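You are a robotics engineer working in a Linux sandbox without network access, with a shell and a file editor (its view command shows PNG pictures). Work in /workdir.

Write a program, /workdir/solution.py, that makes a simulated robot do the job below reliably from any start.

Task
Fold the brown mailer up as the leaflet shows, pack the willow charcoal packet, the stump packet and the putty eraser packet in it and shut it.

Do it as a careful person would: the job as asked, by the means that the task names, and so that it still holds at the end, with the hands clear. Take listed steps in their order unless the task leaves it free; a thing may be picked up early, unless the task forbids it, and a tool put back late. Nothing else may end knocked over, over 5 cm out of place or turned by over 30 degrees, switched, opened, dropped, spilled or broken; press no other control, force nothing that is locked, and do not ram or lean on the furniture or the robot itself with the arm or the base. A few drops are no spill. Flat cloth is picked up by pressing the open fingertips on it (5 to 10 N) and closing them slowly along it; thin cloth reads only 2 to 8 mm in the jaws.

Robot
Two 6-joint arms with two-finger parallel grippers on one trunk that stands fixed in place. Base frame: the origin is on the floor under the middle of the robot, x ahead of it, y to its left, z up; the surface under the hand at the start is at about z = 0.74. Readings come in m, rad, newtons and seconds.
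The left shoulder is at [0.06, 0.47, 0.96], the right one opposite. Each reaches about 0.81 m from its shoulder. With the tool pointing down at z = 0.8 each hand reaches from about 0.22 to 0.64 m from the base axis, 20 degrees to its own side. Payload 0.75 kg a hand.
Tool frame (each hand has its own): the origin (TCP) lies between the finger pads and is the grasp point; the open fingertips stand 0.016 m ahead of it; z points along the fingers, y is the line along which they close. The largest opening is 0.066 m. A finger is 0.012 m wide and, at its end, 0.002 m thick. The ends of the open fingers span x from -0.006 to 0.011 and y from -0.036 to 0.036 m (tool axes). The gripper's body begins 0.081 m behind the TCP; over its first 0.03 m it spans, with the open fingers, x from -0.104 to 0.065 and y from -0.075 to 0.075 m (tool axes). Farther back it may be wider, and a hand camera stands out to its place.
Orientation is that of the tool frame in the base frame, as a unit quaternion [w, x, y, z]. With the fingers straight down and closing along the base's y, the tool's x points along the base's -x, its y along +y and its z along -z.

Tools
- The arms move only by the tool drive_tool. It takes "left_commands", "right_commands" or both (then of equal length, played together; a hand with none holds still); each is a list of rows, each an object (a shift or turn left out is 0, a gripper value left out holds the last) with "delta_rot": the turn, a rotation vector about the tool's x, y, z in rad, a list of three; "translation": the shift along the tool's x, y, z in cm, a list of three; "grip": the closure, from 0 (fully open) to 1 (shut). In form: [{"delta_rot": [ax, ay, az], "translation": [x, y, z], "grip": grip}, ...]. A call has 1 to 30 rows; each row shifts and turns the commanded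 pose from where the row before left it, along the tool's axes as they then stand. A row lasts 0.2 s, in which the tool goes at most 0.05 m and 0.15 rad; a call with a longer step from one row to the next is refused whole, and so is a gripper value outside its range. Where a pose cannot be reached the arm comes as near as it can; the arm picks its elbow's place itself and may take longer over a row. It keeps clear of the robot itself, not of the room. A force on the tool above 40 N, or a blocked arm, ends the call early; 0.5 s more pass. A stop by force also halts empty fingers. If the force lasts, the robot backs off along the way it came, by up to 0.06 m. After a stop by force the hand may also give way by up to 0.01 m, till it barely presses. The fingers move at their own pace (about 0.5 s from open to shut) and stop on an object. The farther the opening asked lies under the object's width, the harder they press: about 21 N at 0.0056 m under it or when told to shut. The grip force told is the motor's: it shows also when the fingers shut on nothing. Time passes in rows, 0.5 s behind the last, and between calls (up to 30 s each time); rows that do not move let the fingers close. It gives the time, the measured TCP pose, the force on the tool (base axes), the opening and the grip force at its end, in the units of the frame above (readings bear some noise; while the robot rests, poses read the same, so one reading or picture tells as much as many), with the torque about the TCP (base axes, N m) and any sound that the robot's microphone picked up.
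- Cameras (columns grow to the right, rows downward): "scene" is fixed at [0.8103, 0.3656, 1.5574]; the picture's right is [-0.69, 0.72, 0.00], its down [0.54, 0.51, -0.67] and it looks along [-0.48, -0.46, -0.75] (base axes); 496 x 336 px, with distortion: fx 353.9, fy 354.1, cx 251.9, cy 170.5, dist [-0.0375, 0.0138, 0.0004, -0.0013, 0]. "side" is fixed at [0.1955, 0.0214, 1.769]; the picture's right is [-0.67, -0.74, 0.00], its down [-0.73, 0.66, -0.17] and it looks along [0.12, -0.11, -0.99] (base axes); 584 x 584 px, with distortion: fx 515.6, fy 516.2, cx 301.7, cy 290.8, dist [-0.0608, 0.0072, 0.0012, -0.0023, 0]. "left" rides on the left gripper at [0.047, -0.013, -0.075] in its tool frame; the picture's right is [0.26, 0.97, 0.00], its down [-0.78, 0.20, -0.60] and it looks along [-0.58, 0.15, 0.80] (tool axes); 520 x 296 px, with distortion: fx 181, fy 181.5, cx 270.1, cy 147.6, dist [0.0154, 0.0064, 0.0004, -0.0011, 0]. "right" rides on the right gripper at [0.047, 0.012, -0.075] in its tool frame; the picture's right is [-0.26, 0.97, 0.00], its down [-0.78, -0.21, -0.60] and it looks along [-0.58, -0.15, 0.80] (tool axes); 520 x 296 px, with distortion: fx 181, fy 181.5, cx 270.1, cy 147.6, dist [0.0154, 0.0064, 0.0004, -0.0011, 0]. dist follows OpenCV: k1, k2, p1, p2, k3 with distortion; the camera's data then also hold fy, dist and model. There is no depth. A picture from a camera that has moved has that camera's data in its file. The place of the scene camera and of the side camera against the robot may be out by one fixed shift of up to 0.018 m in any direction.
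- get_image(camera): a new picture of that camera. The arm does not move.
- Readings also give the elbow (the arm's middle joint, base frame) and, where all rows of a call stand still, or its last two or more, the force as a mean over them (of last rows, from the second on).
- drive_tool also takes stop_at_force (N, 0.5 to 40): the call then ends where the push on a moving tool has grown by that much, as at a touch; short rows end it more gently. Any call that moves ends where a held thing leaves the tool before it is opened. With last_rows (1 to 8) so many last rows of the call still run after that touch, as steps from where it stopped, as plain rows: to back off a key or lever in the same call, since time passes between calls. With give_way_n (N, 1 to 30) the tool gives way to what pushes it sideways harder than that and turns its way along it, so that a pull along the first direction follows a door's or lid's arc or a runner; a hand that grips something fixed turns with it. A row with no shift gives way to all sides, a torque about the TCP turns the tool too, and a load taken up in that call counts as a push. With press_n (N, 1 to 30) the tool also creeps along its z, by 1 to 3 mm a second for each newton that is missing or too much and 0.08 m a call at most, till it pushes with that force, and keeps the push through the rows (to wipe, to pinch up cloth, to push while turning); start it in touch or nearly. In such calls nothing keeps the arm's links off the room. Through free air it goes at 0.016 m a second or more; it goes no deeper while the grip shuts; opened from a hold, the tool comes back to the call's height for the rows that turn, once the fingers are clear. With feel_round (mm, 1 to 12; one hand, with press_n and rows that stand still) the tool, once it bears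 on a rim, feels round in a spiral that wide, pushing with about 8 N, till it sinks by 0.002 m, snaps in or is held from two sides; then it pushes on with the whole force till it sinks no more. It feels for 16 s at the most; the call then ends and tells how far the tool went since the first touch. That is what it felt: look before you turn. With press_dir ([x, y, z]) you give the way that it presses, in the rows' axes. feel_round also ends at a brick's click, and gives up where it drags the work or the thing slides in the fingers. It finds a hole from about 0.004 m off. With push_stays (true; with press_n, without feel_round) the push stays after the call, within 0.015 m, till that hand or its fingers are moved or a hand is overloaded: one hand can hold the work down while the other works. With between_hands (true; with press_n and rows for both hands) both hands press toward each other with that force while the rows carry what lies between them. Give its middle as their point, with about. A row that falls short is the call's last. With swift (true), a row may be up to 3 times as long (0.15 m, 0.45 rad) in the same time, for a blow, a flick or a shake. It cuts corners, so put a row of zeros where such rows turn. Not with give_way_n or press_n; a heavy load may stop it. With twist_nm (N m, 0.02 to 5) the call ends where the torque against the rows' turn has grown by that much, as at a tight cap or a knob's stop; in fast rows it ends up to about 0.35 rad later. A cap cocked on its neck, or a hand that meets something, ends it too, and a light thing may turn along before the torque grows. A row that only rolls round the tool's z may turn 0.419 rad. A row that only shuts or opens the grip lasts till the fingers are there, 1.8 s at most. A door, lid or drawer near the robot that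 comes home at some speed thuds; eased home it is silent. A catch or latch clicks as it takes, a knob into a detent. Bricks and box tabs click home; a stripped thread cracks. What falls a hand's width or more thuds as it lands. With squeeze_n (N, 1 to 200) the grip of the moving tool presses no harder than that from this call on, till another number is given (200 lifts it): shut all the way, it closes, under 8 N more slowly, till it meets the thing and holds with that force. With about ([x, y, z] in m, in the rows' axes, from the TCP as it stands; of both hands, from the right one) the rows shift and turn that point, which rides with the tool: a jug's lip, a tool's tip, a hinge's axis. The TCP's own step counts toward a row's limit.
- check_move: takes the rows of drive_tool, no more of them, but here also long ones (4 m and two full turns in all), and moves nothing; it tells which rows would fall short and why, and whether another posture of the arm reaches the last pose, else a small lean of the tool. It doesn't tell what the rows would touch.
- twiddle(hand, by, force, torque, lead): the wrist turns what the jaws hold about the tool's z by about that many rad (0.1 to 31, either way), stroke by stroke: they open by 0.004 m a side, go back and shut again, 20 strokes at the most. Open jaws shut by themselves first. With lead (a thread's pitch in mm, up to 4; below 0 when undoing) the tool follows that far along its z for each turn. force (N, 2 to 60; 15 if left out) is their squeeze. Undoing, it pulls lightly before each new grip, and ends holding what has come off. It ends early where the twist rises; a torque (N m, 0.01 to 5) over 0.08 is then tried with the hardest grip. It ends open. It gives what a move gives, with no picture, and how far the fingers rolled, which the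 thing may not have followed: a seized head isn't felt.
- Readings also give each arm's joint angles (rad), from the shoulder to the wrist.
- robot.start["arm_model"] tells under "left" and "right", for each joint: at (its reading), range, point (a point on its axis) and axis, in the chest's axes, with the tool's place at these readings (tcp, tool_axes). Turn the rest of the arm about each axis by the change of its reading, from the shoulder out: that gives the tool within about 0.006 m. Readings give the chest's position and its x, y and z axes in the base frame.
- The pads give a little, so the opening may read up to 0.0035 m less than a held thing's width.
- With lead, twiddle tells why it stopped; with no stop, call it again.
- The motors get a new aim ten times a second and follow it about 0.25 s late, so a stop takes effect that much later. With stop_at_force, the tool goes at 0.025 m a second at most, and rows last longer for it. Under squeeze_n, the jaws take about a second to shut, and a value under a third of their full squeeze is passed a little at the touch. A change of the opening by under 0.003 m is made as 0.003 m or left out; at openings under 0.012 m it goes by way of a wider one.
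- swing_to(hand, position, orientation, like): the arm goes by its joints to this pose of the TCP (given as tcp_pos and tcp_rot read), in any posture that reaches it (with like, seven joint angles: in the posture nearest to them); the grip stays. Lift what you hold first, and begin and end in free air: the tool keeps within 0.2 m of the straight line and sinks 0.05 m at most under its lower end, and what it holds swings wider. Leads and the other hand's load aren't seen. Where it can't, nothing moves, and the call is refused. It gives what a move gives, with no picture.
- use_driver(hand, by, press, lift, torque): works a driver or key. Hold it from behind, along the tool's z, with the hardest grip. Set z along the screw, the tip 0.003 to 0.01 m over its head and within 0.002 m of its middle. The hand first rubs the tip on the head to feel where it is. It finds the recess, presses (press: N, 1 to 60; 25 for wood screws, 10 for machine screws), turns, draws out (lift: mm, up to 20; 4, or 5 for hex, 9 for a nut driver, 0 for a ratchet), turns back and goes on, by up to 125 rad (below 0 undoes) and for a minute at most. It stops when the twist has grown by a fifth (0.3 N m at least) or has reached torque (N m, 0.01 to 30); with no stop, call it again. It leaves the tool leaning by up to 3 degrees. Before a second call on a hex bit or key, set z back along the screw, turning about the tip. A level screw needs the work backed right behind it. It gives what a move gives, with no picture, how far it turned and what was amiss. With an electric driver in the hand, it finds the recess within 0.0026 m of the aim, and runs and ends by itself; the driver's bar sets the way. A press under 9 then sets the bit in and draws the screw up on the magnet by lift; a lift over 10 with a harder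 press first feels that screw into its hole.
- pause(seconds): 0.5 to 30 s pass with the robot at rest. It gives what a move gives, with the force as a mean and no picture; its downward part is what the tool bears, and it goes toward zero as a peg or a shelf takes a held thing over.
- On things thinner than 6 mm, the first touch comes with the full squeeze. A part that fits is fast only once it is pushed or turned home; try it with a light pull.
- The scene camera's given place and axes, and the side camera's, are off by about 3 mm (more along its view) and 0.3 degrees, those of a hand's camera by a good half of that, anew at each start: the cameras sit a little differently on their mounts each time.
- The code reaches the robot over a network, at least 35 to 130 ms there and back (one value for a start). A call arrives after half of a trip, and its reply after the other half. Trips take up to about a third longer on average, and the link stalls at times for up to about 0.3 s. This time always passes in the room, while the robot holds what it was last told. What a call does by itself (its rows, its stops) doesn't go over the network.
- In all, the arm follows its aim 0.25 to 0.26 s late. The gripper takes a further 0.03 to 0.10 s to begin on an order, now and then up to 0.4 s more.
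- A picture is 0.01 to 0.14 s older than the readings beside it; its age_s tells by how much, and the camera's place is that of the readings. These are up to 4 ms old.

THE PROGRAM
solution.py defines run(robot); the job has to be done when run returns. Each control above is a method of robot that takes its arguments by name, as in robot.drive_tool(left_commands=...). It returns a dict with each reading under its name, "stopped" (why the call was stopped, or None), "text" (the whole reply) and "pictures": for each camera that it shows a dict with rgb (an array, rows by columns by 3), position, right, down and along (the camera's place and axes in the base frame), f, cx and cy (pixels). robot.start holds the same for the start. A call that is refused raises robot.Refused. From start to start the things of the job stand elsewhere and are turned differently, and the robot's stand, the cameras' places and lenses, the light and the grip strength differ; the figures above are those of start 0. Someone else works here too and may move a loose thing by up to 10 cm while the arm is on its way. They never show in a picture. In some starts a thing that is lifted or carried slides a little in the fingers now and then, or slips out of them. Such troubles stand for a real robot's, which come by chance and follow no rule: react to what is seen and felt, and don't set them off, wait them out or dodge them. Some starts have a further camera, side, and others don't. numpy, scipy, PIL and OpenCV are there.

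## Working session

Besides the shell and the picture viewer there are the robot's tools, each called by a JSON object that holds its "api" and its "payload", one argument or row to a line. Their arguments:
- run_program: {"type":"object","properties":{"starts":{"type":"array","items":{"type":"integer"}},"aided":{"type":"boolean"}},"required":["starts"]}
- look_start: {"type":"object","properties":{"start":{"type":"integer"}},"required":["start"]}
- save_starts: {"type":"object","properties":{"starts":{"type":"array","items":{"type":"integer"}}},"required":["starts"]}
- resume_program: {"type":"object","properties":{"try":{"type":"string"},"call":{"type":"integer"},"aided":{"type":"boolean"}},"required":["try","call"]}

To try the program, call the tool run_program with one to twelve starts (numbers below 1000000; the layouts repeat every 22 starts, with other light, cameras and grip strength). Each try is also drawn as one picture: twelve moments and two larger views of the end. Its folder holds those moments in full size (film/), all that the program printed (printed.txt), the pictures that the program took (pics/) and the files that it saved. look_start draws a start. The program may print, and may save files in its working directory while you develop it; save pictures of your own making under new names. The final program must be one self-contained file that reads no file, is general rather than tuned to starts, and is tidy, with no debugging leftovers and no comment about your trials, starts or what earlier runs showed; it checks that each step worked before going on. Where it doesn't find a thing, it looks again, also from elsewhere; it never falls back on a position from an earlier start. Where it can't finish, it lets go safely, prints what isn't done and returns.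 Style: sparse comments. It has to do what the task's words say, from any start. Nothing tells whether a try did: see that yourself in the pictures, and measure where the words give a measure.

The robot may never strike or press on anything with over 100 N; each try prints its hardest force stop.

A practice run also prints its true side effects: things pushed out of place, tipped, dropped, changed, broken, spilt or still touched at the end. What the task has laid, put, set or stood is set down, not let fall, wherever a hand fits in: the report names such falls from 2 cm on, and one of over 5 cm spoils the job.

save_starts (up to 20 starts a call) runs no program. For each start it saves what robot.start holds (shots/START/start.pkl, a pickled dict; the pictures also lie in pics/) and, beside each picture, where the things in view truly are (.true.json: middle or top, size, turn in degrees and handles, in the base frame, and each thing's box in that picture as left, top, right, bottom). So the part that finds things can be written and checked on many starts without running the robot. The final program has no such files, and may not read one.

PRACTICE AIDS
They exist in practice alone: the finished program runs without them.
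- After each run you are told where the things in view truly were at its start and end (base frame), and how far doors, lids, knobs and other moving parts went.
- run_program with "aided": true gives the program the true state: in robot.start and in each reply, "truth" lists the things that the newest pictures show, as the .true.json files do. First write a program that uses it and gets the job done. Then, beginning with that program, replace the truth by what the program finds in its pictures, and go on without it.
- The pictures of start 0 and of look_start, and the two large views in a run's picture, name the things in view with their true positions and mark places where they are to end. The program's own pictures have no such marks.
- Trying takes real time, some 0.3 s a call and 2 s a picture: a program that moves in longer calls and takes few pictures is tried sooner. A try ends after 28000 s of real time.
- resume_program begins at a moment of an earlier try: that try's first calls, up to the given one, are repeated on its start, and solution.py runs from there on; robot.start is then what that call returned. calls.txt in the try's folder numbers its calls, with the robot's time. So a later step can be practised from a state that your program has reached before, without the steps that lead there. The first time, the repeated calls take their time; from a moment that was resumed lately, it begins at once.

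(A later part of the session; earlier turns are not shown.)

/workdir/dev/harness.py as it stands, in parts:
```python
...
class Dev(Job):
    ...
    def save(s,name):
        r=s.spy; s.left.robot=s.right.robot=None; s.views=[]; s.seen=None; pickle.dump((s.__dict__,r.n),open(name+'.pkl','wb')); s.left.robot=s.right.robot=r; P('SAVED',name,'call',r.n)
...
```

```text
truly, at the start (base frame, m): brown mailer middle [0.308, 0.128, 0.741], turned -89.0 degrees; willow charcoal packet middle [0.371, -0.363, 0.766], turned -179.0 degrees; brown mailer inside top [0.312, 0.128, 0.743], turned -89.0 degrees; stump packet middle [0.37, -0.278, 0.766], turned -179.0 degrees; putty eraser packet middle [0.369, -0.193, 0.766], turned -179.0 degrees; goods board middle [0.37, -0.278, 0.749], turned -179.0 degrees; brown mailer right outer wall middle [0.311, 0.008, 0.741], turned to -0.0 degrees (shut 90.0, open 0.0); brown mailer right back ear middle [0.392, 0.022, 0.741], turned to 0.0 degrees (shut 90.0, open 0.0); brown mailer back wall middle [0.391, 0.13, 0.741], turned to -0.0 degrees (shut 90.0, open 0.0); brown mailer right wall top middle [0.311, -0.027, 0.741], turned to -0.0 degrees (shut 90.0, open 0.0); brown mailer right front ear middle [0.229, 0.019, 0.741], turned to -0.0 degrees (shut 90.0, open 0.0); brown mailer right inner wall middle [0.312, -0.061, 0.741], turned to -0.0 degrees (shut 90.0, open 0.0); brown mailer front wall middle [0.226, 0.126, 0.741], turned to 0.0 degrees (shut 90.0, open 0.0); brown mailer right lid wing middle [0.475, 0.031, 0.741], turned to 0.0 degrees (shut 90.0, open 0.0); brown mailer lid middle [0.473, 0.131, 0.741], turned to -0.0 degrees (shut 90.0, open 0.0); brown mailer left back ear middle [0.388, 0.237, 0.741],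 turned to 0.0 degrees (shut 90.0, open 0.0)
truly, at the end (base frame, m): brown mailer middle [0.363, 0.114, 0.741], turned -92.0 degrees; willow charcoal packet middle [0.359, 0.124, 0.751], turned 89.0 degrees; brown mailer inside top [0.367, 0.114, 0.743], turned -92.0 degrees; stump packet middle [0.356, 0.116, 0.767], turned 88.0 degrees; putty eraser packet middle [0.357, 0.116, 0.783], turned 89.0 degrees; goods board middle [0.37, -0.278, 0.749], turned -179.0 degrees; brown mailer left wall top middle [0.365, 0.199, 0.804], turned to 94.7 degrees (shut 90.0, open 0.0); brown mailer left front ear middle [0.336, 0.2, 0.772], turned to 89.5 degrees (shut 90.0, open 0.0); brown mailer left outer wall middle [0.365, 0.202, 0.773], turned to 89.6 degrees (shut 90.0, open 0.0); brown mailer left inner wall middle [0.365, 0.195, 0.773], turned to 84.7 degrees (shut 90.0, open 0.0); brown mailer left lid wing middle [0.367, 0.191, 0.779], turned to 89.1 degrees (shut 90.0, open 0.0)
truly, parts that move: brown mailer right outer wall turns from 90 (shut) to 0 (open) degrees: -0 at the start, -0 to 90.5 on the way, 89.6 at the end; brown mailer right back ear turns from 90 (shut) to 0 (open) degrees: 0 at the start, -6.8 to 159 on the way, 89.5 at the end; brown mailer back wall turns from 90 (shut) to 0 (open) degrees: -0 at the start, -0 to 141.6 on the way, 91.2 at the end; brown mailer right wall top turns from 90 (shut) to 0 (open) degrees: -0 at the start, -0 to 98.3 on the way, 93.9 at the end; brown mailer right front ear turns from 90 (shut) to 0 (open) degrees: -0 at the start, -19.1 to 154.8 on the way, 89.5 at the end; brown mailer right inner wall turns from 90 (shut) to 0 (open) degrees: -0 at the start, -0 to 109.9 on the way, 85.4 at the end; brown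 mailer front wall turns from 90 (shut) to 0 (open) degrees: 0 at the start, 0 to 144.9 on the way, 89.2 at the end; brown mailer right lid wing turns from 90 (shut) to 0 (open) degrees: 0 at the start, 0 to 150.3 on the way, 89.7 at the end
packing the willow charcoal packet: the right arm was held up (stopped in row 6 (right hand): the held thing left the tool; the commanded pose is now the measured one)
The mailer is folded, packed and shut.

start 133: the program ran to its end; ended at 1122 s after 489 calls; force stops 0; side effects: none; picture: runs/101_start133/film.png
truly, at the start (base frame, m): brown mailer middle [0.321, 0.181, 0.741], turned -93.0 degrees; willow charcoal packet middle [0.428, -0.164, 0.766], turned 99.0 degrees; brown mailer inside top [0.325, 0.181, 0.743], turned -93.0 degrees; stump packet middle [0.512, -0.15, 0.766], turned 99.0 degrees; putty eraser packet middle [0.595, -0.137, 0.766], turned 99.0 degrees; brown mailer right inner wall middle [0.312, -0.008, 0.741], turned to -0.0 degrees (shut 90.0, open 0.0); brown mailer right wall top middle [0.314, 0.026, 0.741], turned to -0.0 degrees (shut 90.0, open 0.0); brown mailer right outer wall middle [0.315, 0.061, 0.741], turned to -0.0 degrees (shut 90.0, open 0.0); goods board middle [0.512, -0.15, 0.749], turned 99.0 degrees; brown mailer right back ear middle [0.397, 0.07, 0.741], turned to 0.0 degrees (shut 90.0, open 0.0); brown mailer right front ear middle [0.235, 0.077, 0.741], turned to -0.0 degrees (shut 90.0, open 0.0); brown mailer front wall middle [0.238, 0.185, 0.741], turned to 0.0 degrees (shut 90.0, open 0.0); brown mailer right lid wing middle [0.48, 0.073, 0.741], turned to 0.0 degrees (shut 90.0, open 0.0); brown mailer back wall middle [0.404,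 0.177, 0.741], turned to -0.0 degrees (shut 90.0, open 0.0); brown mailer left front ear middle [0.245, 0.292, 0.741], turned to -0.0 degrees (shut 90.0, open 0.0); brown mailer left outer wall middle [0.327, 0.301, 0.741], turned to -0.0 degrees (shut 90.0, open 0.0)
truly, at the end (base frame, m): brown mailer middle [0.355, 0.108, 0.741], turned -93.0 degrees; willow charcoal packet middle [0.349, 0.109, 0.751], turned 88.0 degrees; brown mailer inside top [0.359, 0.108, 0.743], turned -93.0 degrees; stump packet middle [0.346, 0.109, 0.767], turned 87.0 degrees; putty eraser packet middle [0.348, 0.109, 0.783], turned 88.0 degrees; brown mailer left wall top middle [0.359, 0.193, 0.804], turned to 93.8 degrees (shut 90.0, open 0.0); brown mailer left front ear middle [0.33, 0.195, 0.772], turned to 89.5 degrees (shut 90.0, open 0.0); brown mailer left outer wall middle [0.359, 0.196, 0.773], turned to 89.6 degrees (shut 90.0, open 0.0); brown mailer left inner wall middle [0.359, 0.189, 0.773], turned to 85.5 degrees (shut 90.0, open 0.0); brown mailer left lid wing middle [0.36, 0.185, 0.779], turned to 90.6 degrees (shut 90.0, open 0.0); brown mailer left back ear middle [0.388, 0.191, 0.771], turned to 89.5 degrees (shut 90.0, open 0.0)
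truly, parts that move: brown mailer right inner wall turns from 90 (shut) to 0 (open) degrees: -0 at the start, -0 to 109 on the way, 85.7 at the end; brown mailer right wall top turns from 90 (shut) to 0 (open) degrees: -0 at the start, -0 to 98.5 on the way, 93.6 at the end; brown mailer right outer wall turns from 90 (shut) to 0 (open) degrees: -0 at the start, -0.4 to 90.5 on the way, 89.6 at the end; brown mailer right back ear turns from 90 (shut) to 0 (open) degrees: 0 at the start, -5.7 to 160.6 on the way, 89.5 at the end; brown mailer right front ear turns from 90 (shut) to 0 (open) degrees: -0 at the start, -19.3 to 155.4 on the way, 89.5 at the end; brown mailer front wall turns from 90 (shut) to 0 (open) degrees: 0 at the start, 0 to 145 on the way, 89.2 at the end; brown mailer right lid wing turns from 90 (shut) to 0 (open) degrees: 0 at the start, -0.2 to 153.1 on the way, 91.3 at the end; brown mailer back wall turns from 90 (shut) to 0 (open) degrees: -0 at the start, -0 to 140.8 on the way, 91.2 at the end
The mailer is folded, packed and shut.

start 134: the program ran to its end; ended at 1122 s after 489 calls; force stops 0; side effects: none; picture: runs/101_start134/film.png
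truly, at the start (base frame, m): brown mailer middle [0.344, 0.077, 0.741], turned -51.0 degrees; willow charcoal packet middle [0.464, -0.286, 0.766], turned -89.0 degrees; brown mailer inside top [0.347, 0.079, 0.743], turned -51.0 degrees; stump packet middle [0.379, -0.287, 0.766], turned -89.0 degrees; putty eraser packet middle [0.294, -0.288, 0.766], turned -89.0 degrees; brown mailer front wall middle [0.279, 0.025, 0.741], turned to 0.0 degrees (shut 90.0, open 0.0); brown mailer back wall middle [0.408, 0.129, 0.741], turned to -0.0 degrees (shut 90.0, open 0.0); brown mailer right outer wall middle [0.419, -0.016, 0.741], turned to -0.0 degrees (shut 90.0, open 0.0); goods board middle [0.379, -0.287, 0.749], turned -89.0 degrees; brown mailer right front ear middle [0.348, -0.058, 0.741], turned to -0.0 degrees (shut 90.0, open 0.0); brown mailer right back ear middle [0.475, 0.045, 0.741], turned to 0.0 degrees (shut 90.0, open 0.0); brown mailer right wall top middle [0.441, -0.043, 0.741], turned to -0.0 degrees (shut 90.0, open 0.0); brown mailer left outer wall middle [0.268, 0.17, 0.741], turned to -0.0 degrees (shut 90.0, open 0.0); brown mailer left front ear middle [0.212, 0.109, 0.741], turned to -0.0 degrees (shut 90.0, open 0.0); brown mailer left back ear middle [0.339, 0.212, 0.741], turned to 0.0 degrees (shut 90.0, open 0.0); brown mailer right inner wall middle [0.462, -0.07, 0.741], turned to -0.0 degrees (shut 90.0, open 0.0)
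truly, at the end (base frame, m): brown mailer middle [0.354, 0.114, 0.741], turned -93.0 degrees; willow charcoal packet middle [0.349, 0.119, 0.751], turned -93.0 degrees; stump packet middle [0.347, 0.117, 0.767], turned -93.0 degrees; putty eraser packet middle [0.35, 0.118, 0.783], turned -93.0 degrees; goods board middle [0.379, -0.287, 0.749], turned -89.0 degrees; brown mailer left wall top middle [0.358, 0.199, 0.804], turned to 92.8 degrees (shut 90.0, open 0.0); brown mailer left front ear middle [0.329, 0.201, 0.772], turned to 89.5 degrees (shut 90.0, open 0.0); brown mailer left outer wall middle [0.358, 0.203, 0.773], turned to 89.6 degrees (shut 90.0, open 0.0); brown mailer left inner wall middle [0.358, 0.196, 0.774], turned to 86.6 degrees (shut 90.0, open 0.0); brown mailer left lid wing middle [0.359, 0.19, 0.779], turned to 92.9 degrees (shut 90.0, open 0.0); brown mailer left back ear middle [0.386, 0.198, 0.771], turned to 89.5 degrees (shut 90.0, open 0.0)
truly, parts that move: brown mailer front wall turns from 90 (shut) to 0 (open) degrees: 0 at the start, -0.5 to 145.6 on the way, 89.2 at the end; brown mailer back wall turns from 90 (shut) to 0 (open) degrees: -0 at the start, -0 to 141.7 on the way, 91.2 at the end; brown mailer right outer wall turns from 90 (shut) to 0 (open) degrees: -0 at the start, -0 to 90.5 on the way, 89.6 at the end; brown mailer right front ear turns from 90 (shut) to 0 (open) degrees: -0 at the start, -21 to 155.3 on the way, 89.5 at the end; brown mailer right back ear turns from 90 (shut) to 0 (open) degrees: 0 at the start, -6.9 to 157 on the way, 89.5 at the end; brown mailer right wall top turns from 90 (shut) to 0 (open) degrees: -0 at the start, -0.1 to 98.3 on the way, 82.5 at the end; brown mailer left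 outer wall turns from 90 (shut) to 0 (open) degrees: -0 at the start, -0 to 90.5 on the way, 89.6 at the end; brown mailer left front ear turns from 90 (shut) to 0 (open) degrees: -0 at the start, -22.4 to 156.4 on the way, 89.5 at the end
The mailer is folded, packed and shut.

start 135: the program ran to its end; ended at 1116 s after 487 calls; force stops 0; side effects: none; picture: runs/101_start135/film.png
truly, at the start (base frame, m): brown mailer middle [0.35, 0.109, 0.741], turned -90.0 degrees; willow charcoal packet middle [0.382, -0.224, 0.766], turned 31.0 degrees; brown mailer inside top [0.354, 0.109, 0.743], turned -90.0 degrees; stump packet middle [0.426, -0.297, 0.766], turned 31.0 degrees; putty eraser packet middle [0.47, -0.37, 0.766], turned 31.0 degrees; brown mailer front wall middle [0.267, 0.108, 0.741], turned to 0.0 degrees (shut 90.0, open 0.0); brown mailer back wall middle [0.433, 0.109, 0.741], turned to -0.0 degrees (shut 90.0, open 0.0); brown mailer right outer wall middle [0.351, -0.011, 0.741], turned to -0.0 degrees (shut 90.0, open 0.0); brown mailer right front ear middle [0.269, 0.001, 0.741], turned to -0.0 degrees (shut 90.0, open 0.0); brown mailer right back ear middle [0.432, 0.002, 0.741], turned to 0.0 degrees (shut 90.0, open 0.0); brown mailer right wall top middle [0.351, -0.046, 0.741], turned to -0.0 degrees (shut 90.0, open 0.0); brown mailer left outer wall middle [0.349, 0.229, 0.741], turned to -0.0 degrees (shut 90.0, open 0.0); brown mailer left front ear middle [0.268, 0.216, 0.741], turned to -0.0 degrees (shut 90.0, open 0.0); brown mailer left back ear middle [0.431, 0.217, 0.741], turned to 0.0 degrees (shut 90.0, open 0.0); brown mailer right inner wall middle [0.351, -0.08, 0.741], turned to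 -0.0 degrees (shut 90.0, open 0.0); brown mailer lid middle [0.514, 0.11, 0.741], turned to -0.0 degrees (shut 90.0, open 0.0)
truly, at the end (base frame, m): brown mailer middle [0.359, 0.113, 0.741], turned -91.0 degrees; willow charcoal packet middle [0.355, 0.113, 0.751], turned -91.0 degrees; brown mailer inside top [0.363, 0.113, 0.743], turned -91.0 degrees; stump packet middle [0.354, 0.115, 0.767], turned -91.0 degrees; putty eraser packet middle [0.353, 0.116, 0.783], turned -91.0 degrees; goods board middle [0.426, -0.297, 0.749], turned 31.0 degrees; brown mailer left wall top middle [0.36, 0.198, 0.804], turned to 93.7 degrees (shut 90.0, open 0.0); brown mailer left front ear middle [0.331, 0.198, 0.772], turned to 89.4 degrees (shut 90.0, open 0.0); brown mailer left outer wall middle [0.361, 0.201, 0.773], turned to 89.6 degrees (shut 90.0, open 0.0); brown mailer left inner wall middle [0.36, 0.194, 0.773], turned to 85.7 degrees (shut 90.0, open 0.0); brown mailer left lid wing middle [0.362, 0.188, 0.779], turned to 93.9 degrees (shut 90.0, open 0.0); brown mailer left back ear middle [0.389, 0.198, 0.771], turned to 89.5 degrees (shut 90.0, open 0.0)
truly, parts that move: brown mailer front wall turns from 90 (shut) to 0 (open) degrees: 0 at the start, 0 to 145.4 on the way, 89.2 at the end; brown mailer back wall turns from 90 (shut) to 0 (open) degrees: -0 at the start, -0 to 141.5 on the way, 91.2 at the end; brown mailer right outer wall turns from 90 (shut) to 0 (open) degrees: -0 at the start, -0 to 90.5 on the way, 89.6 at the end; brown mailer right front ear turns from 90 (shut) to 0 (open) degrees: -0 at the start, -20.3 to 155.5 on the way, 89.5 at the end; brown mailer right back ear turns from 90 (shut) to 0 (open) degrees: 0 at the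 start, -6.7 to 163 on the way, 89.5 at the end; brown mailer right wall top turns from 90 (shut) to 0 (open) degrees: -0 at the start, -0 to 98.1 on the way, 88 at the end; brown mailer left outer wall turns from 90 (shut) to 0 (open) degrees: -0 at the start, -0 to 90.5 on the way, 89.6 at the end; brown mailer left front ear turns from 90 (shut) to 0 (open) degrees: -0 at the start, -22.7 to 149 on the way, 89.4 at the end
The mailer is folded, packed and shut.

start 136: the program ran to its end; ended at 1288 s after 561 calls; force stops 1, the hardest at 45 N; side effects: none; picture: runs/101_start136/film.png
truly, at the start (base frame, m): brown mailer middle [0.397, 0.272, 0.741], turned -61.0 degrees; willow charcoal packet middle [0.517, -0.208, 0.766], turned -102.0 degrees; brown mailer inside top [0.401, 0.274, 0.743], turned -61.0 degrees; stump packet middle [0.434, -0.19, 0.766], turned -102.0 degrees; putty eraser packet middle [0.351, -0.172, 0.766], turned -102.0 degrees; brown mailer front wall middle [0.325, 0.233, 0.741], turned to 0.0 degrees (shut 90.0, open 0.0); brown mailer right front ear middle [0.377, 0.139, 0.741], turned to -0.0 degrees (shut 90.0, open 0.0); brown mailer left front ear middle [0.274, 0.328, 0.741], turned to -0.0 degrees (shut 90.0, open 0.0); brown mailer right outer wall middle [0.455, 0.167, 0.741], turned to -0.0 degrees (shut 90.0, open 0.0); brown mailer back wall middle [0.47, 0.312, 0.741], turned to -0.0 degrees (shut 90.0, open 0.0); brown mailer left outer wall middle [0.34, 0.378, 0.741], turned to -0.0 degrees (shut 90.0, open 0.0); brown mailer right wall top middle [0.471, 0.136, 0.741], turned to -0.0 degrees (shut 90.0, open 0.0); brown mailer right back ear middle [0.52, 0.217, 0.741], turned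 to 0.0 degrees (shut 90.0, open 0.0); brown mailer left wall top middle [0.323, 0.408, 0.741], turned to -0.0 degrees (shut 90.0, open 0.0); brown mailer left back ear middle [0.417, 0.406, 0.741], turned to 0.0 degrees (shut 90.0, open 0.0); brown mailer right inner wall middle [0.488, 0.107, 0.741], turned to -0.0 degrees (shut 90.0, open 0.0)
truly, at the end (base frame, m): brown mailer middle [0.371, 0.095, 0.741], turned -101.0 degrees; willow charcoal packet middle [0.368, 0.097, 0.751], turned -102.0 degrees; brown mailer inside top [0.375, 0.094, 0.743], turned -101.0 degrees; stump packet middle [0.369, 0.099, 0.767], turned -102.0 degrees; putty eraser packet middle [0.369, 0.098, 0.783], turned -103.0 degrees; brown mailer left wall top middle [0.388, 0.179, 0.804], turned to 94.6 degrees (shut 90.0, open 0.0); brown mailer left front ear middle [0.359, 0.184, 0.772], turned to 89.5 degrees (shut 90.0, open 0.0)
truly, parts that move: brown mailer front wall turns from 90 (shut) to 0 (open) degrees: 0 at the start, -1.1 to 145.4 on the way, 89.2 at the end; brown mailer right front ear turns from 90 (shut) to 0 (open) degrees: -0 at the start, -20.4 to 154.2 on the way, 89.5 at the end; brown mailer left front ear turns from 90 (shut) to 0 (open) degrees: -0 at the start, -21.6 to 156.4 on the way, 89.5 at the end; brown mailer right outer wall turns from 90 (shut) to 0 (open) degrees: -0 at the start, -0 to 90.5 on the way, 89.6 at the end; brown mailer back wall turns from 90 (shut) to 0 (open) degrees: -0 at the start, -0 to 142 on the way, 91.2 at the end; brown mailer left outer wall turns from 90 (shut) to 0 (open) degrees: -0 at the start, -0.1 to 90.5 on the way, 89.6 at the end; brown mailer right wall top turns from 90 (shut) to 0 (open) degrees: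 -0 at the start, -0 to 98.1 on the way, 90.6 at the end; brown mailer right back ear turns from 90 (shut) to 0 (open) degrees: 0 at the start, -7.5 to 156.8 on the way, 89.5 at the end
rolling in the left wall: the left arm was held up (stopped in row 7 (left hand): the force on the tool passed its limit at 45 N (the readings are from after the stop); the commanded pose is now the measured one)
packing the willow charcoal packet: the willow charcoal packet is not where it was
The mailer is folded, packed and shut.

start 137: the program ran to its end; ended at 1099 s after 472 calls; force stops 0; side effects: none; picture: runs/101_start137/film.png
truly, at the start (base frame, m): brown mailer middle [0.404, 0.217, 0.741], turned -92.0 degrees; willow charcoal packet middle [0.368, -0.125, 0.766], turned 8.0 degrees; brown mailer inside top [0.408, 0.216, 0.743], turned -92.0 degrees; stump packet middle [0.379, -0.21, 0.766], turned 8.0 degrees; putty eraser packet middle [0.39, -0.294, 0.766], turned 8.0 degrees; goods board middle [0.379, -0.21, 0.749], turned 8.0 degrees; brown mailer right inner wall middle [0.397, 0.028, 0.741], turned to -0.0 degrees (shut 90.0, open 0.0); brown mailer front wall middle [0.321, 0.22, 0.741], turned to 0.0 degrees (shut 90.0, open 0.0); brown mailer right front ear middle [0.318, 0.112, 0.741], turned to -0.0 degrees (shut 90.0, open 0.0); brown mailer right outer wall middle [0.399, 0.097, 0.741], turned to -0.0 degrees (shut 90.0, open 0.0); brown mailer right wall top middle [0.398, 0.062, 0.741], turned to -0.0 degrees (shut 90.0, open 0.0); brown mailer left front ear middle [0.326, 0.327, 0.741], turned to -0.0 degrees (shut 90.0, open 0.0); brown mailer back wall middle [0.487, 0.213, 0.741], turned to -0.0 degrees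 (shut 90.0, open 0.0); brown mailer right back ear middle [0.481, 0.106, 0.741], turned to 0.0 degrees (shut 90.0, open 0.0); brown mailer left outer wall middle [0.408, 0.336, 0.741], turned to -0.0 degrees (shut 90.0, open 0.0); brown mailer left wall top middle [0.41, 0.371, 0.741], turned to -0.0 degrees (shut 90.0, open 0.0)
truly, at the end (base frame, m): brown mailer middle [0.356, 0.111, 0.741], turned -91.0 degrees; willow charcoal packet middle [0.352, 0.113, 0.751], turned 89.0 degrees; stump packet middle [0.353, 0.112, 0.767], turned -92.0 degrees; putty eraser packet middle [0.354, 0.111, 0.783], turned -92.0 degrees; brown mailer left wall top middle [0.358, 0.196, 0.804], turned to 93.9 degrees (shut 90.0, open 0.0); brown mailer left front ear middle [0.329, 0.197, 0.772], turned to 89.5 degrees (shut 90.0, open 0.0); brown mailer left outer wall middle [0.358, 0.199, 0.773], turned to 89.6 degrees (shut 90.0, open 0.0); brown mailer left inner wall middle [0.358, 0.192, 0.773], turned to 85.4 degrees (shut 90.0, open 0.0); brown mailer left lid wing middle [0.359, 0.187, 0.779], turned to 92.9 degrees (shut 90.0, open 0.0); brown mailer left back ear middle [0.386, 0.195, 0.771], turned to 89.5 degrees (shut 90.0, open 0.0); goods board middle [0.379, -0.21, 0.749], turned 8.0 degrees
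truly, parts that move: brown mailer right inner wall turns from 90 (shut) to 0 (open) degrees: -0 at the start, -0 to 108.9 on the way, 89.1 at the end; brown mailer front wall turns from 90 (shut) to 0 (open) degrees: 0 at the start, 0 to 144.1 on the way, 89.2 at the end; brown mailer right front ear turns from 90 (shut) to 0 (open) degrees: -0 at the start, -16.9 to 153.4 on the way, 89.5 at the end; brown mailer right outer wall turns from 90 (shut) to 0 (open) degrees: -0 at the start, -0 to 90.5 on the way, 89.6 at the end; brown mailer right wall top turns from 90 (shut) to 0 (open) degrees: -0 at the start, -0.1 to 97.8 on the way, 90.2 at the end; brown mailer left front ear turns from 90 (shut) to 0 (open) degrees: -0 at the start, -21.3 to 162 on the way, 89.5 at the end; brown mailer back wall turns from 90 (shut) to 0 (open) degrees: -0 at the start, -0 to 140.6 on the way, 91.2 at the end; brown mailer right back ear turns from 90 (shut) to 0 (open) degrees: 0 at the start, -5.7 to 156.4 on the way, 89.5 at the end
The mailer is folded, packed and shut.
```

```bash
cd /workdir && cp solution.py old/solution_101.py; ls runs/101_start127/pics | head -40; python3 - <<'E'
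import glob,re
from PIL import Image,ImageDraw
fs=sorted(glob.glob('/workdir/runs/101_start127/pics/*.png'))
fs=[f for f in fs if not f.split('/')[-1].startswith('000')][:16]
im=Image.new('RGB',(520*4,296*4))
for i,f in enumerate(fs):
    a=Image.open(f).convert('RGB'); ImageDraw.Draw(a).text((4,4),f.split('/')[-1],fill=(255,0,0)); im.paste(a,(520*(i%4),296*(i//4)))
im.save('/workdir/v/c127.png')
E
```

```text
000_left.json
000_left.png
000_right.json
000_right.png
000_scene.json
000_scene.png
000_side.json
000_side.png
005_left.json
005_left.png
009_left.json
009_left.png
014_left.json
014_left.png
018_left.json
018_left.png
022_left.json
022_left.png
025_left.json
025_left.png
031_right.json
031_right.png
035_right.json
035_right.png
038_right.json
038_right.png
044_right.json
044_right.png
048_right.json
048_right.png
051_right.json
051_right.png
055_right.json
055_right.png
061_left.json
061_left.png
073_left.json
073_left.png
077_left.json
077_left.png
```

View /workdir/v/c127.png

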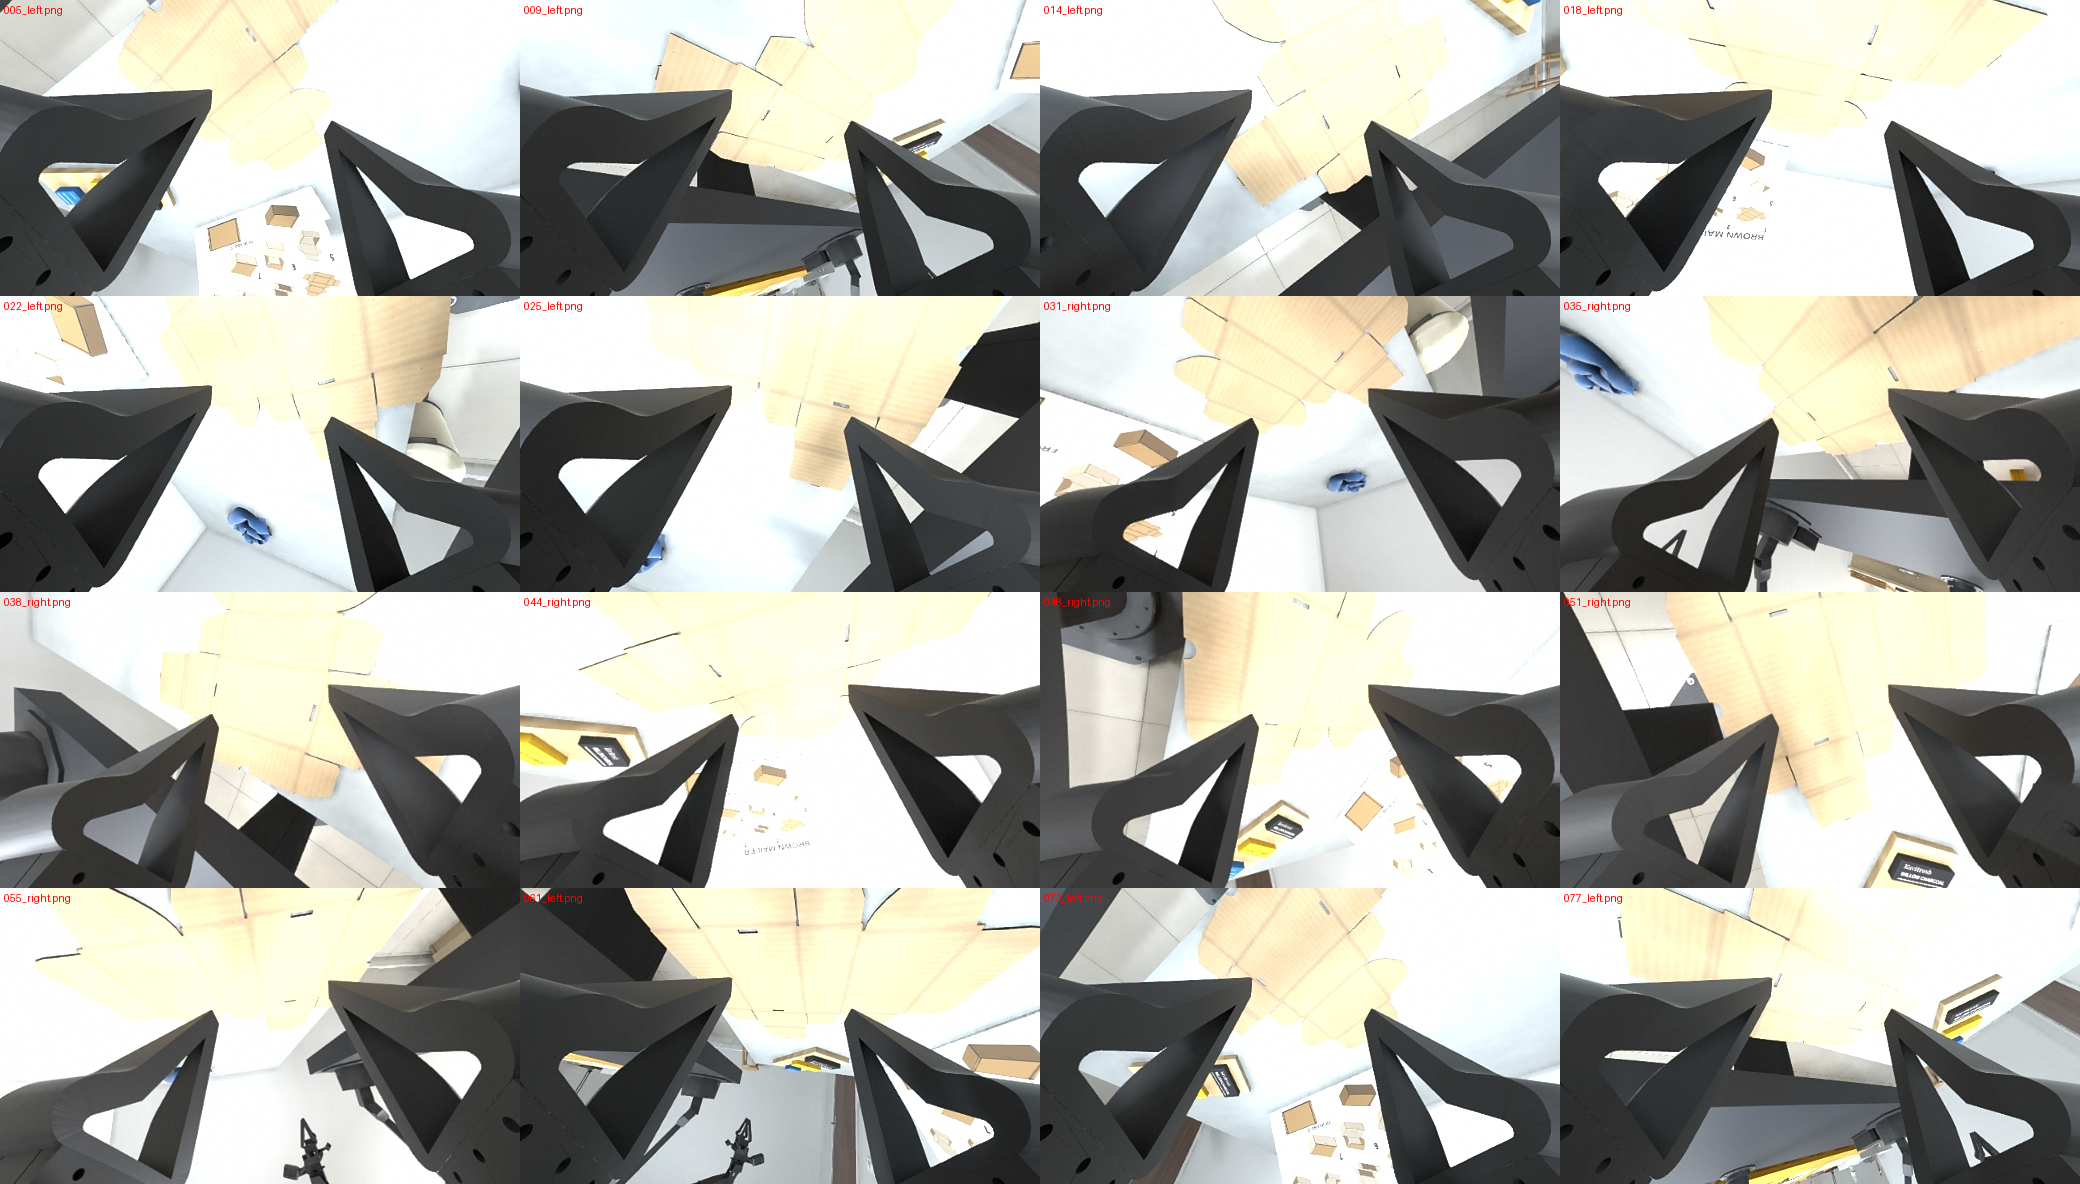

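{"api": "save_starts", "payload": {
  "starts": [1000,1001,1002,1003,1004,1005,1006,1007,1008,1009,1010,1011,1012,1013,1014,1015,1016,1017,1018,1019]
}}

```text
shots/1000: start.pkl, pics/000_scene.true.json, pics/000_right.true.json, pics/000_left.true.json, pics/000_side.true.json
shots/1001: start.pkl, pics/000_scene.true.json, pics/000_right.true.json, pics/000_left.true.json, pics/000_side.true.json
shots/1002: start.pkl, pics/000_scene.true.json, pics/000_right.true.json, pics/000_left.true.json, pics/000_side.true.json
shots/1003: start.pkl, pics/000_scene.true.json, pics/000_right.true.json, pics/000_left.true.json, pics/000_side.true.json
shots/1004: start.pkl, pics/000_scene.true.json, pics/000_right.true.json, pics/000_left.true.json, pics/000_side.true.json
shots/1005: start.pkl, pics/000_scene.true.json, pics/000_right.true.json, pics/000_left.true.json, pics/000_side.true.json
shots/1006: start.pkl, pics/000_scene.true.json, pics/000_right.true.json, pics/000_left.true.json, pics/000_side.true.json
shots/1007: start.pkl, pics/000_scene.true.json, pics/000_right.true.json, pics/000_left.true.json, pics/000_side.true.json
shots/1008: start.pkl, pics/000_scene.true.json, pics/000_right.true.json, pics/000_left.true.json, pics/000_side.true.json
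shots/1009: start.pkl, pics/000_scene.true.json, pics/000_right.true.json, pics/000_left.true.json, pics/000_side.true.json
shots/1010: start.pkl, pics/000_scene.true.json, pics/000_right.true.json, pics/000_left.true.json, pics/000_side.true.json
shots/1011: start.pkl, pics/000_scene.true.json, pics/000_right.true.json, pics/000_left.true.json, pics/000_side.true.json
shots/1012: start.pkl, pics/000_scene.true.json, pics/000_right.true.json, pics/000_left.true.json, pics/000_side.true.json
shots/1013: start.pkl, pics/000_scene.true.json, pics/000_right.true.json, pics/000_left.true.json, pics/000_side.true.json
shots/1014: start.pkl, pics/000_scene.true.json, pics/000_right.true.json, pics/000_left.true.json, pics/000_side.true.json
shots/1015: start.pkl, pics/000_scene.true.json, pics/000_right.true.json, pics/000_left.true.json, pics/000_side.true.json
shots/1016: start.pkl, pics/000_scene.true.json, pics/000_right.true.json, pics/000_left.true.json, pics/000_side.true.json
shots/1017: start.pkl, pics/000_scene.true.json, pics/000_right.true.json, pics/000_left.true.json, pics/000_side.true.json
shots/1018: start.pkl, pics/000_scene.true.json, pics/000_right.true.json, pics/000_left.true.json, pics/000_side.true.json
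shots/1019: start.pkl, pics/000_scene.true.json, pics/000_right.true.json, pics/000_left.true.json, pics/000_side.true.json
```

```bash
cd /workdir && ls shots | tr '\n' ' '; ls shots/1000 shots/1000/pics; cat runs/101_start127/pics/005_left.json; python3 - <<'E'
import glob,numpy as np
from PIL import Image
rows=[]
seen=set()
for d in sorted(glob.glob('/workdir/runs/*_start*'))+sorted(glob.glob('/workdir/shots/*')):
    s=int(d.split('start')[-1].split('/')[-1])
    if s in seen: continue
    try: ims=[np.asarray(Image.open(glob.glob(f'{d}/pics/000_{c}.png')[0]).convert('RGB')) for c in ('left','right','scene')]
    except Exception as e: continue
    seen.add(s)
    rows.append((s,*[np.percentile(i[:100].min(2) if k<2 else i.min(2),80) for k,i in enumerate(ims)],*[(i.max(2)>=253).mean() for i in ims]))
rows.sort(key=lambda r:-max(r[1],r[2]))
print(len(rows))
for r in rows[:25]+rows[-8:]: print(r[0],*['%.0f'%x for x in r[1:4]],*['%.2f'%x for x in r[4:]])
E
```

```text
0 1 10 1000 1001 1002 1003 1004 1005 1006 1007 1008 1009 1010 1011 1012 1013 1014 1015 1016 1017 1018 1019 11 12 13 14 15 16 17 18 19 2 20 21 22 23 24 25 26 27 28 29 3 30 31 32 33 34 35 36 37 38 39 4 5 6 7 8 9 shots/1000:
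pics
start.pkl

shots/1000/pics:
000_left.json
000_left.png
000_left.true.json
000_right.json
000_right.png
000_right.true.json
000_scene.json
000_scene.png
000_scene.true.json
000_side.json
000_side.png
000_side.true.json
{"position": [0.3242, 0.1941, 1.0837], "right": [0.4556, 0.8902, 0.0036], "down": [0.7162, -0.3689, 0.5925], "along": [0.5287, -0.2673, -0.8055], "f": 181.0, "cx": 270.1, "cy": 147.6, "fy": 181.5, "dist": [0.0154, 0.0064, 0.0004, -0.0011, 0], "model": "radial", "age_s": 0.041}145
127 254 233 186 0.60 0.29 0.04
1015 178 236 165 0.01 0.11 0.00
110 165 220 191 0.06 0.17 0.08
96 200 169 178 0.03 0.05 0.03
109 183 200 167 0.01 0.10 0.00
47 197 141 171 0.06 0.00 0.02
1011 196 181 205 0.05 0.06 0.04
75 167 195 184 0.00 0.09 0.01
1016 173 194 178 0.00 0.05 0.00
1019 185 194 169 0.02 0.04 0.00
23 185 193 194 0.05 0.13 0.02
77 185 192 187 0.04 0.03 0.00
60 191 163 164 0.03 0.00 0.01
65 190 140 175 0.05 0.00 0.00
68 141 190 138 0.00 0.06 0.00
123 181 190 154 0.00 0.07 0.00
1012 165 190 171 0.04 0.00 0.00
29 171 190 182 0.00 0.00 0.00
84 189 172 176 0.03 0.00 0.00
95 189 176 188 0.04 0.04 0.02
55 188 146 151 0.04 0.00 0.00
86 178 188 170 0.04 0.04 0.00
114 165 188 171 0.00 0.04 0.01
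37 187 135 155 0.04 0.00 0.00
1013 178 186 197 0.00 0.06 0.04
106 143 143 158 0.00 0.00 0.00
35 142 128 145 0.00 0.00 0.00
17 142 134 168 0.00 0.00 0.04
28 141 133 143 0.00 0.00 0.00
67 106 140 149 0.00 0.00 0.00
118 136 128 148 0.00 0.00 0.00
72 135 135 164 0.00 0.00 0.01
1018 121 132 140 0.00 0.00 0.00
```

```bash
cd /workdir && python3 - <<'E'
import glob
from PIL import Image,ImageDraw
ds=['runs/101_start127','shots/1015','runs/099_start110','runs/098_start96']
im=Image.new('RGB',(520*3,336*len(ds)))
for i,d in enumerate(ds):
    for j,c in enumerate(('left','right','scene')):
        a=Image.open(f'{d}/pics/000_{c}.png').convert('RGB'); ImageDraw.Draw(a).text((4,4),d+' '+c,fill=(255,0,0)); im.paste(a,(520*j,336*i))
im.save('v/s127.png')
E
```

```text
(no output)
```

View /workdir/v/s127.png

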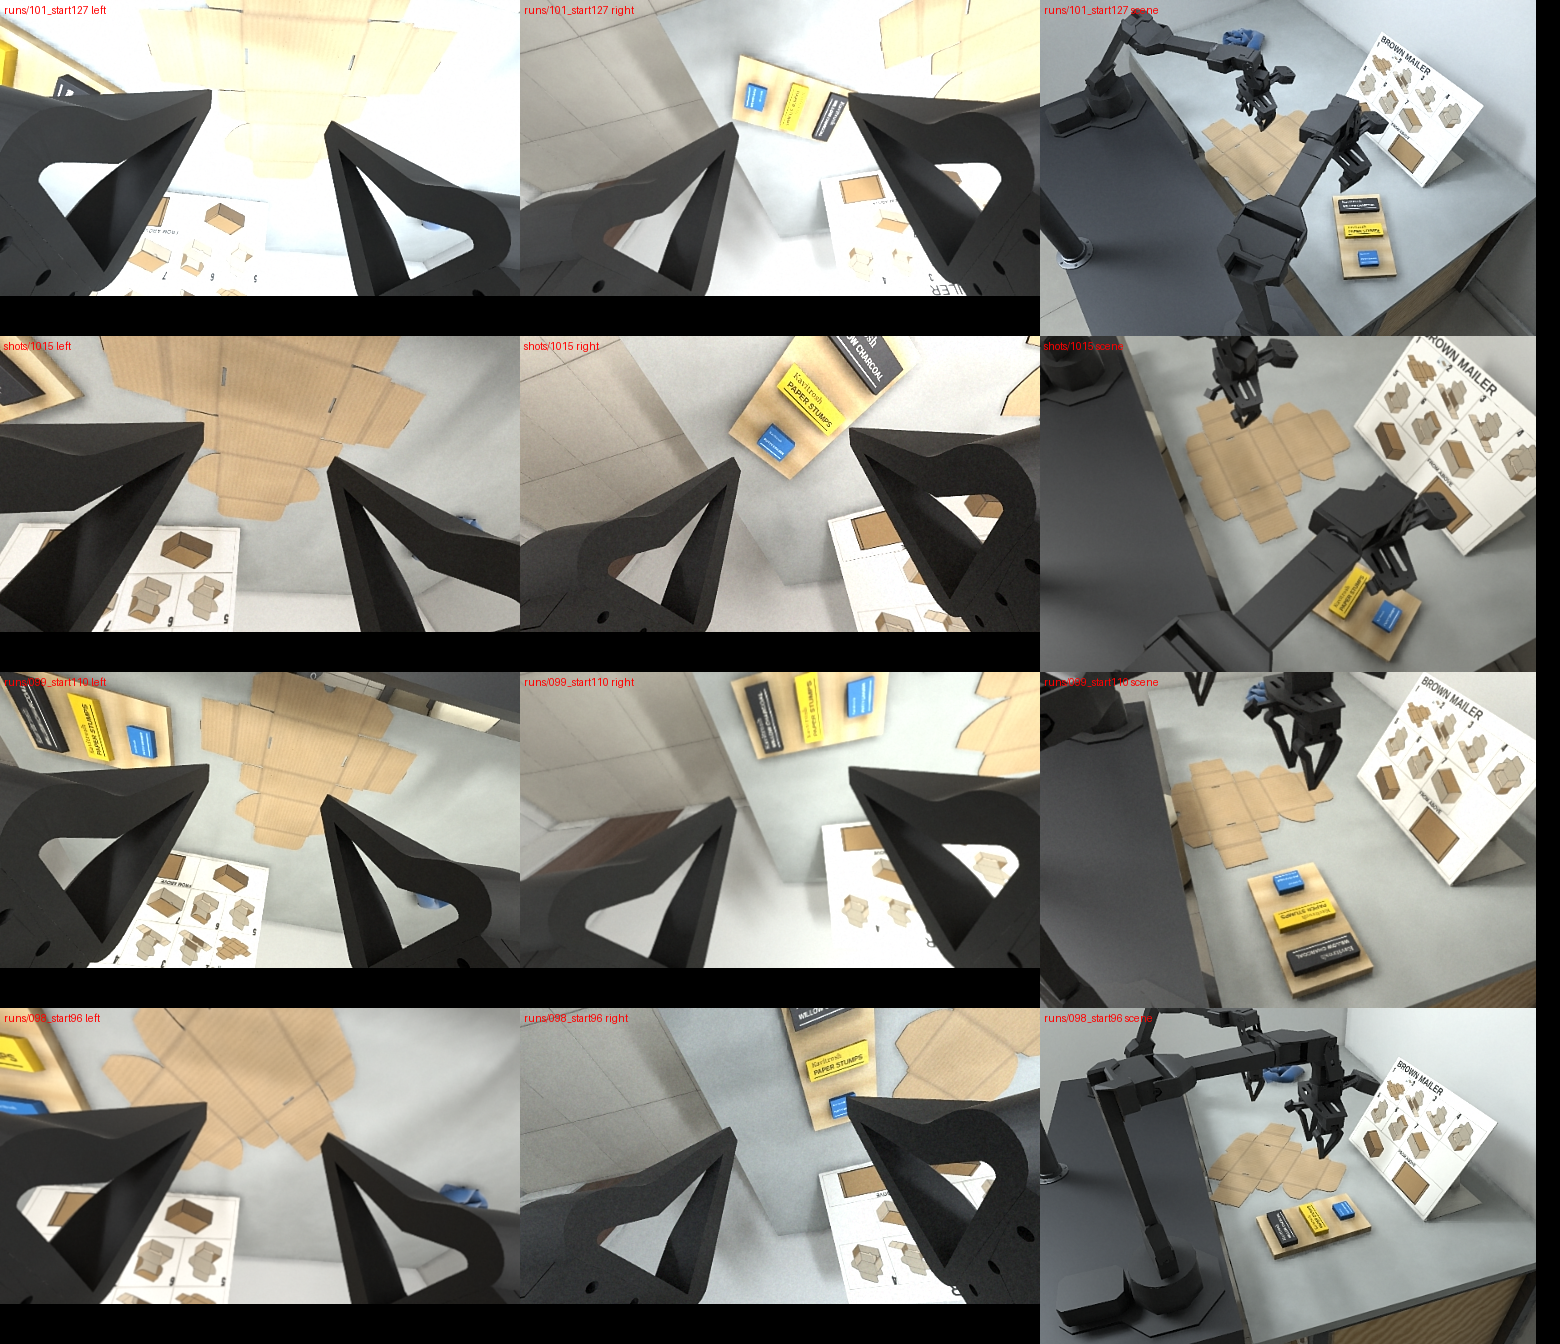

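```bash
cd /workdir && ls dev; python3 - <<'E'
import numpy as np
from PIL import Image
np.set_printoptions(linewidth=220)
for f,row,cols in (('005_left',70,(112,132)),('018_left',60,(405,430)),('014_left',60,(395,420)),('044_right',40,(385,430)),('038_right',30,(150,175))):
    a=np.asarray(Image.open(f'/workdir/runs/101_start127/pics/{f}.png').convert('RGB'))
    print(f); print(a[row,cols[0]:cols[1]].T)
a=np.asarray(Image.open('/workdir/runs/101_start127/pics/018_left.png').convert('RGB'))
print(a[20:80:10,200:400:20,2])
a=np.asarray(Image.open('/workdir/runs/101_start127/pics/044_right.png').convert('RGB'))
print(a[20:140:15,200:400:20,2])
E
```

```text
__pycache__
alldry.sh
blank.py
blocks.py
build.py
cal1.pkl
cal1.py
cal2.py
cal3.py
cam.py
dark.py
dry.py
edit.py
ends.py
exp_cage.py
faulty.py
feas.py
full.py
harness.py
kin.py
lib.py
log.sh
mont.py
opt.py
pinch.py
plans.py
relook.py
respot.py
search.py
servo1.py
servo2.py
servoD.pkl
spotvis.py
study.py
truth.py
views.py
vis.py
005_left
[[254 255 255 255 255 253 255 255 253 255 255 255 255 255 255 255 255 255 255 255]
 [254 255 255 255 255 254 255 255 253 255 255 255 255 255 255 255 255 255 255 255]
 [254 255 255 255 254 253 251 241 225 221 219 220 220 219 218 217 218 218 217 216]]
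018_left
[[253 254 254 255 255 255 255 255 247 253 255 255 255 254 254 254 254 254 255 255 255 254 254 255 255]
 [254 254 254 254 255 255 255 253 245 251 255 255 255 255 254 254 253 255 255 255 255 255 255 255 255]
 [216 218 219 220 220 220 218 215 206 214 219 219 219 216 215 215 216 218 218 218 217 216 216 217 218]]
014_left
[[255 255 254 255 254 255 255 255 255 255 255 255 255 253 255 255 255 255 255 255 254 255 255 255 254]
 [255 255 255 255 254 255 255 255 255 255 255 255 254 253 255 255 255 255 255 255 254 255 255 255 255]
 [231 231 231 232 229 230 229 227 227 228 228 229 229 233 244 251 255 255 255 254 254 255 255 255 254]]
044_right
[[255 255 255 255 254 254 254 255 255 254 255 255 255 255 255 255 254 255 254 253 254 254 255 255 255 255 255 255 255 255 254 255 255 254 254 255 255 255 255 255 255 255 255 254 254]
 [255 255 255 255 254 254 255 255 255 254 255 255 255 255 255 255 254 255 255 255 253 253 254 255 255 255 255 255 255 254 255 255 254 254 255 255 255 255 255 255 255 255 255 254 254]
 [217 217 220 221 220 218 216 219 221 223 229 234 236 234 232 229 228 230 230 229 227 226 228 232 234 232 231 231 232 231 230 230 230 227 226 228 228 228 228 229 228 228 228 227 225]]
038_right
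[[255 255 255 255 255 255 254 255 255 255 255 254 254 254 254 254 255 255 255 254 253 254 255 254 255]
 [255 255 255 255 255 255 254 255 255 254 254 253 254 253 253 254 255 255 255 255 255 255 255 254 255]
 [255 255 255 255 255 255 255 255 255 255 254 254 253 253 253 254 255 255 255 255 254 254 255 255 255]]
[[230 234 241 235 237 228 229 237 226 225]
 [234 236 239 242 234 235 220 235 230 225]
 [233 238 236 240 233 235 233 230 230 217]
 [210 234 236 234 238 235 240 236 229 217]
 [214 226 212 229 240 238 241 229 225 223]
 [212 220 224 224 223 231 235 226 217 221]]
[[226 227 222 232 232 234 234 234 238 228]
 [221 229 240 231 231 230 230 236 236 230]
 [225 231 237 238 235 235 243 244 236 225]
 [224 235 229 229 243 238 244 241 238 255]
 [236 226 233 227 244 228 243 241 255 255]
 [218 214 221 225 242 242 238  80  80 237]
 [224 207 227 227 242 246 234  79  72  67]
 [254 236 240 235 242 240 235  83  74  68]]
```

{"api": "save_starts", "payload": {
  "starts": [127]
}}

```text
shots/127: start.pkl, pics/000_scene.true.json, pics/000_right.true.json, pics/000_left.true.json, pics/000_side.true.json
```

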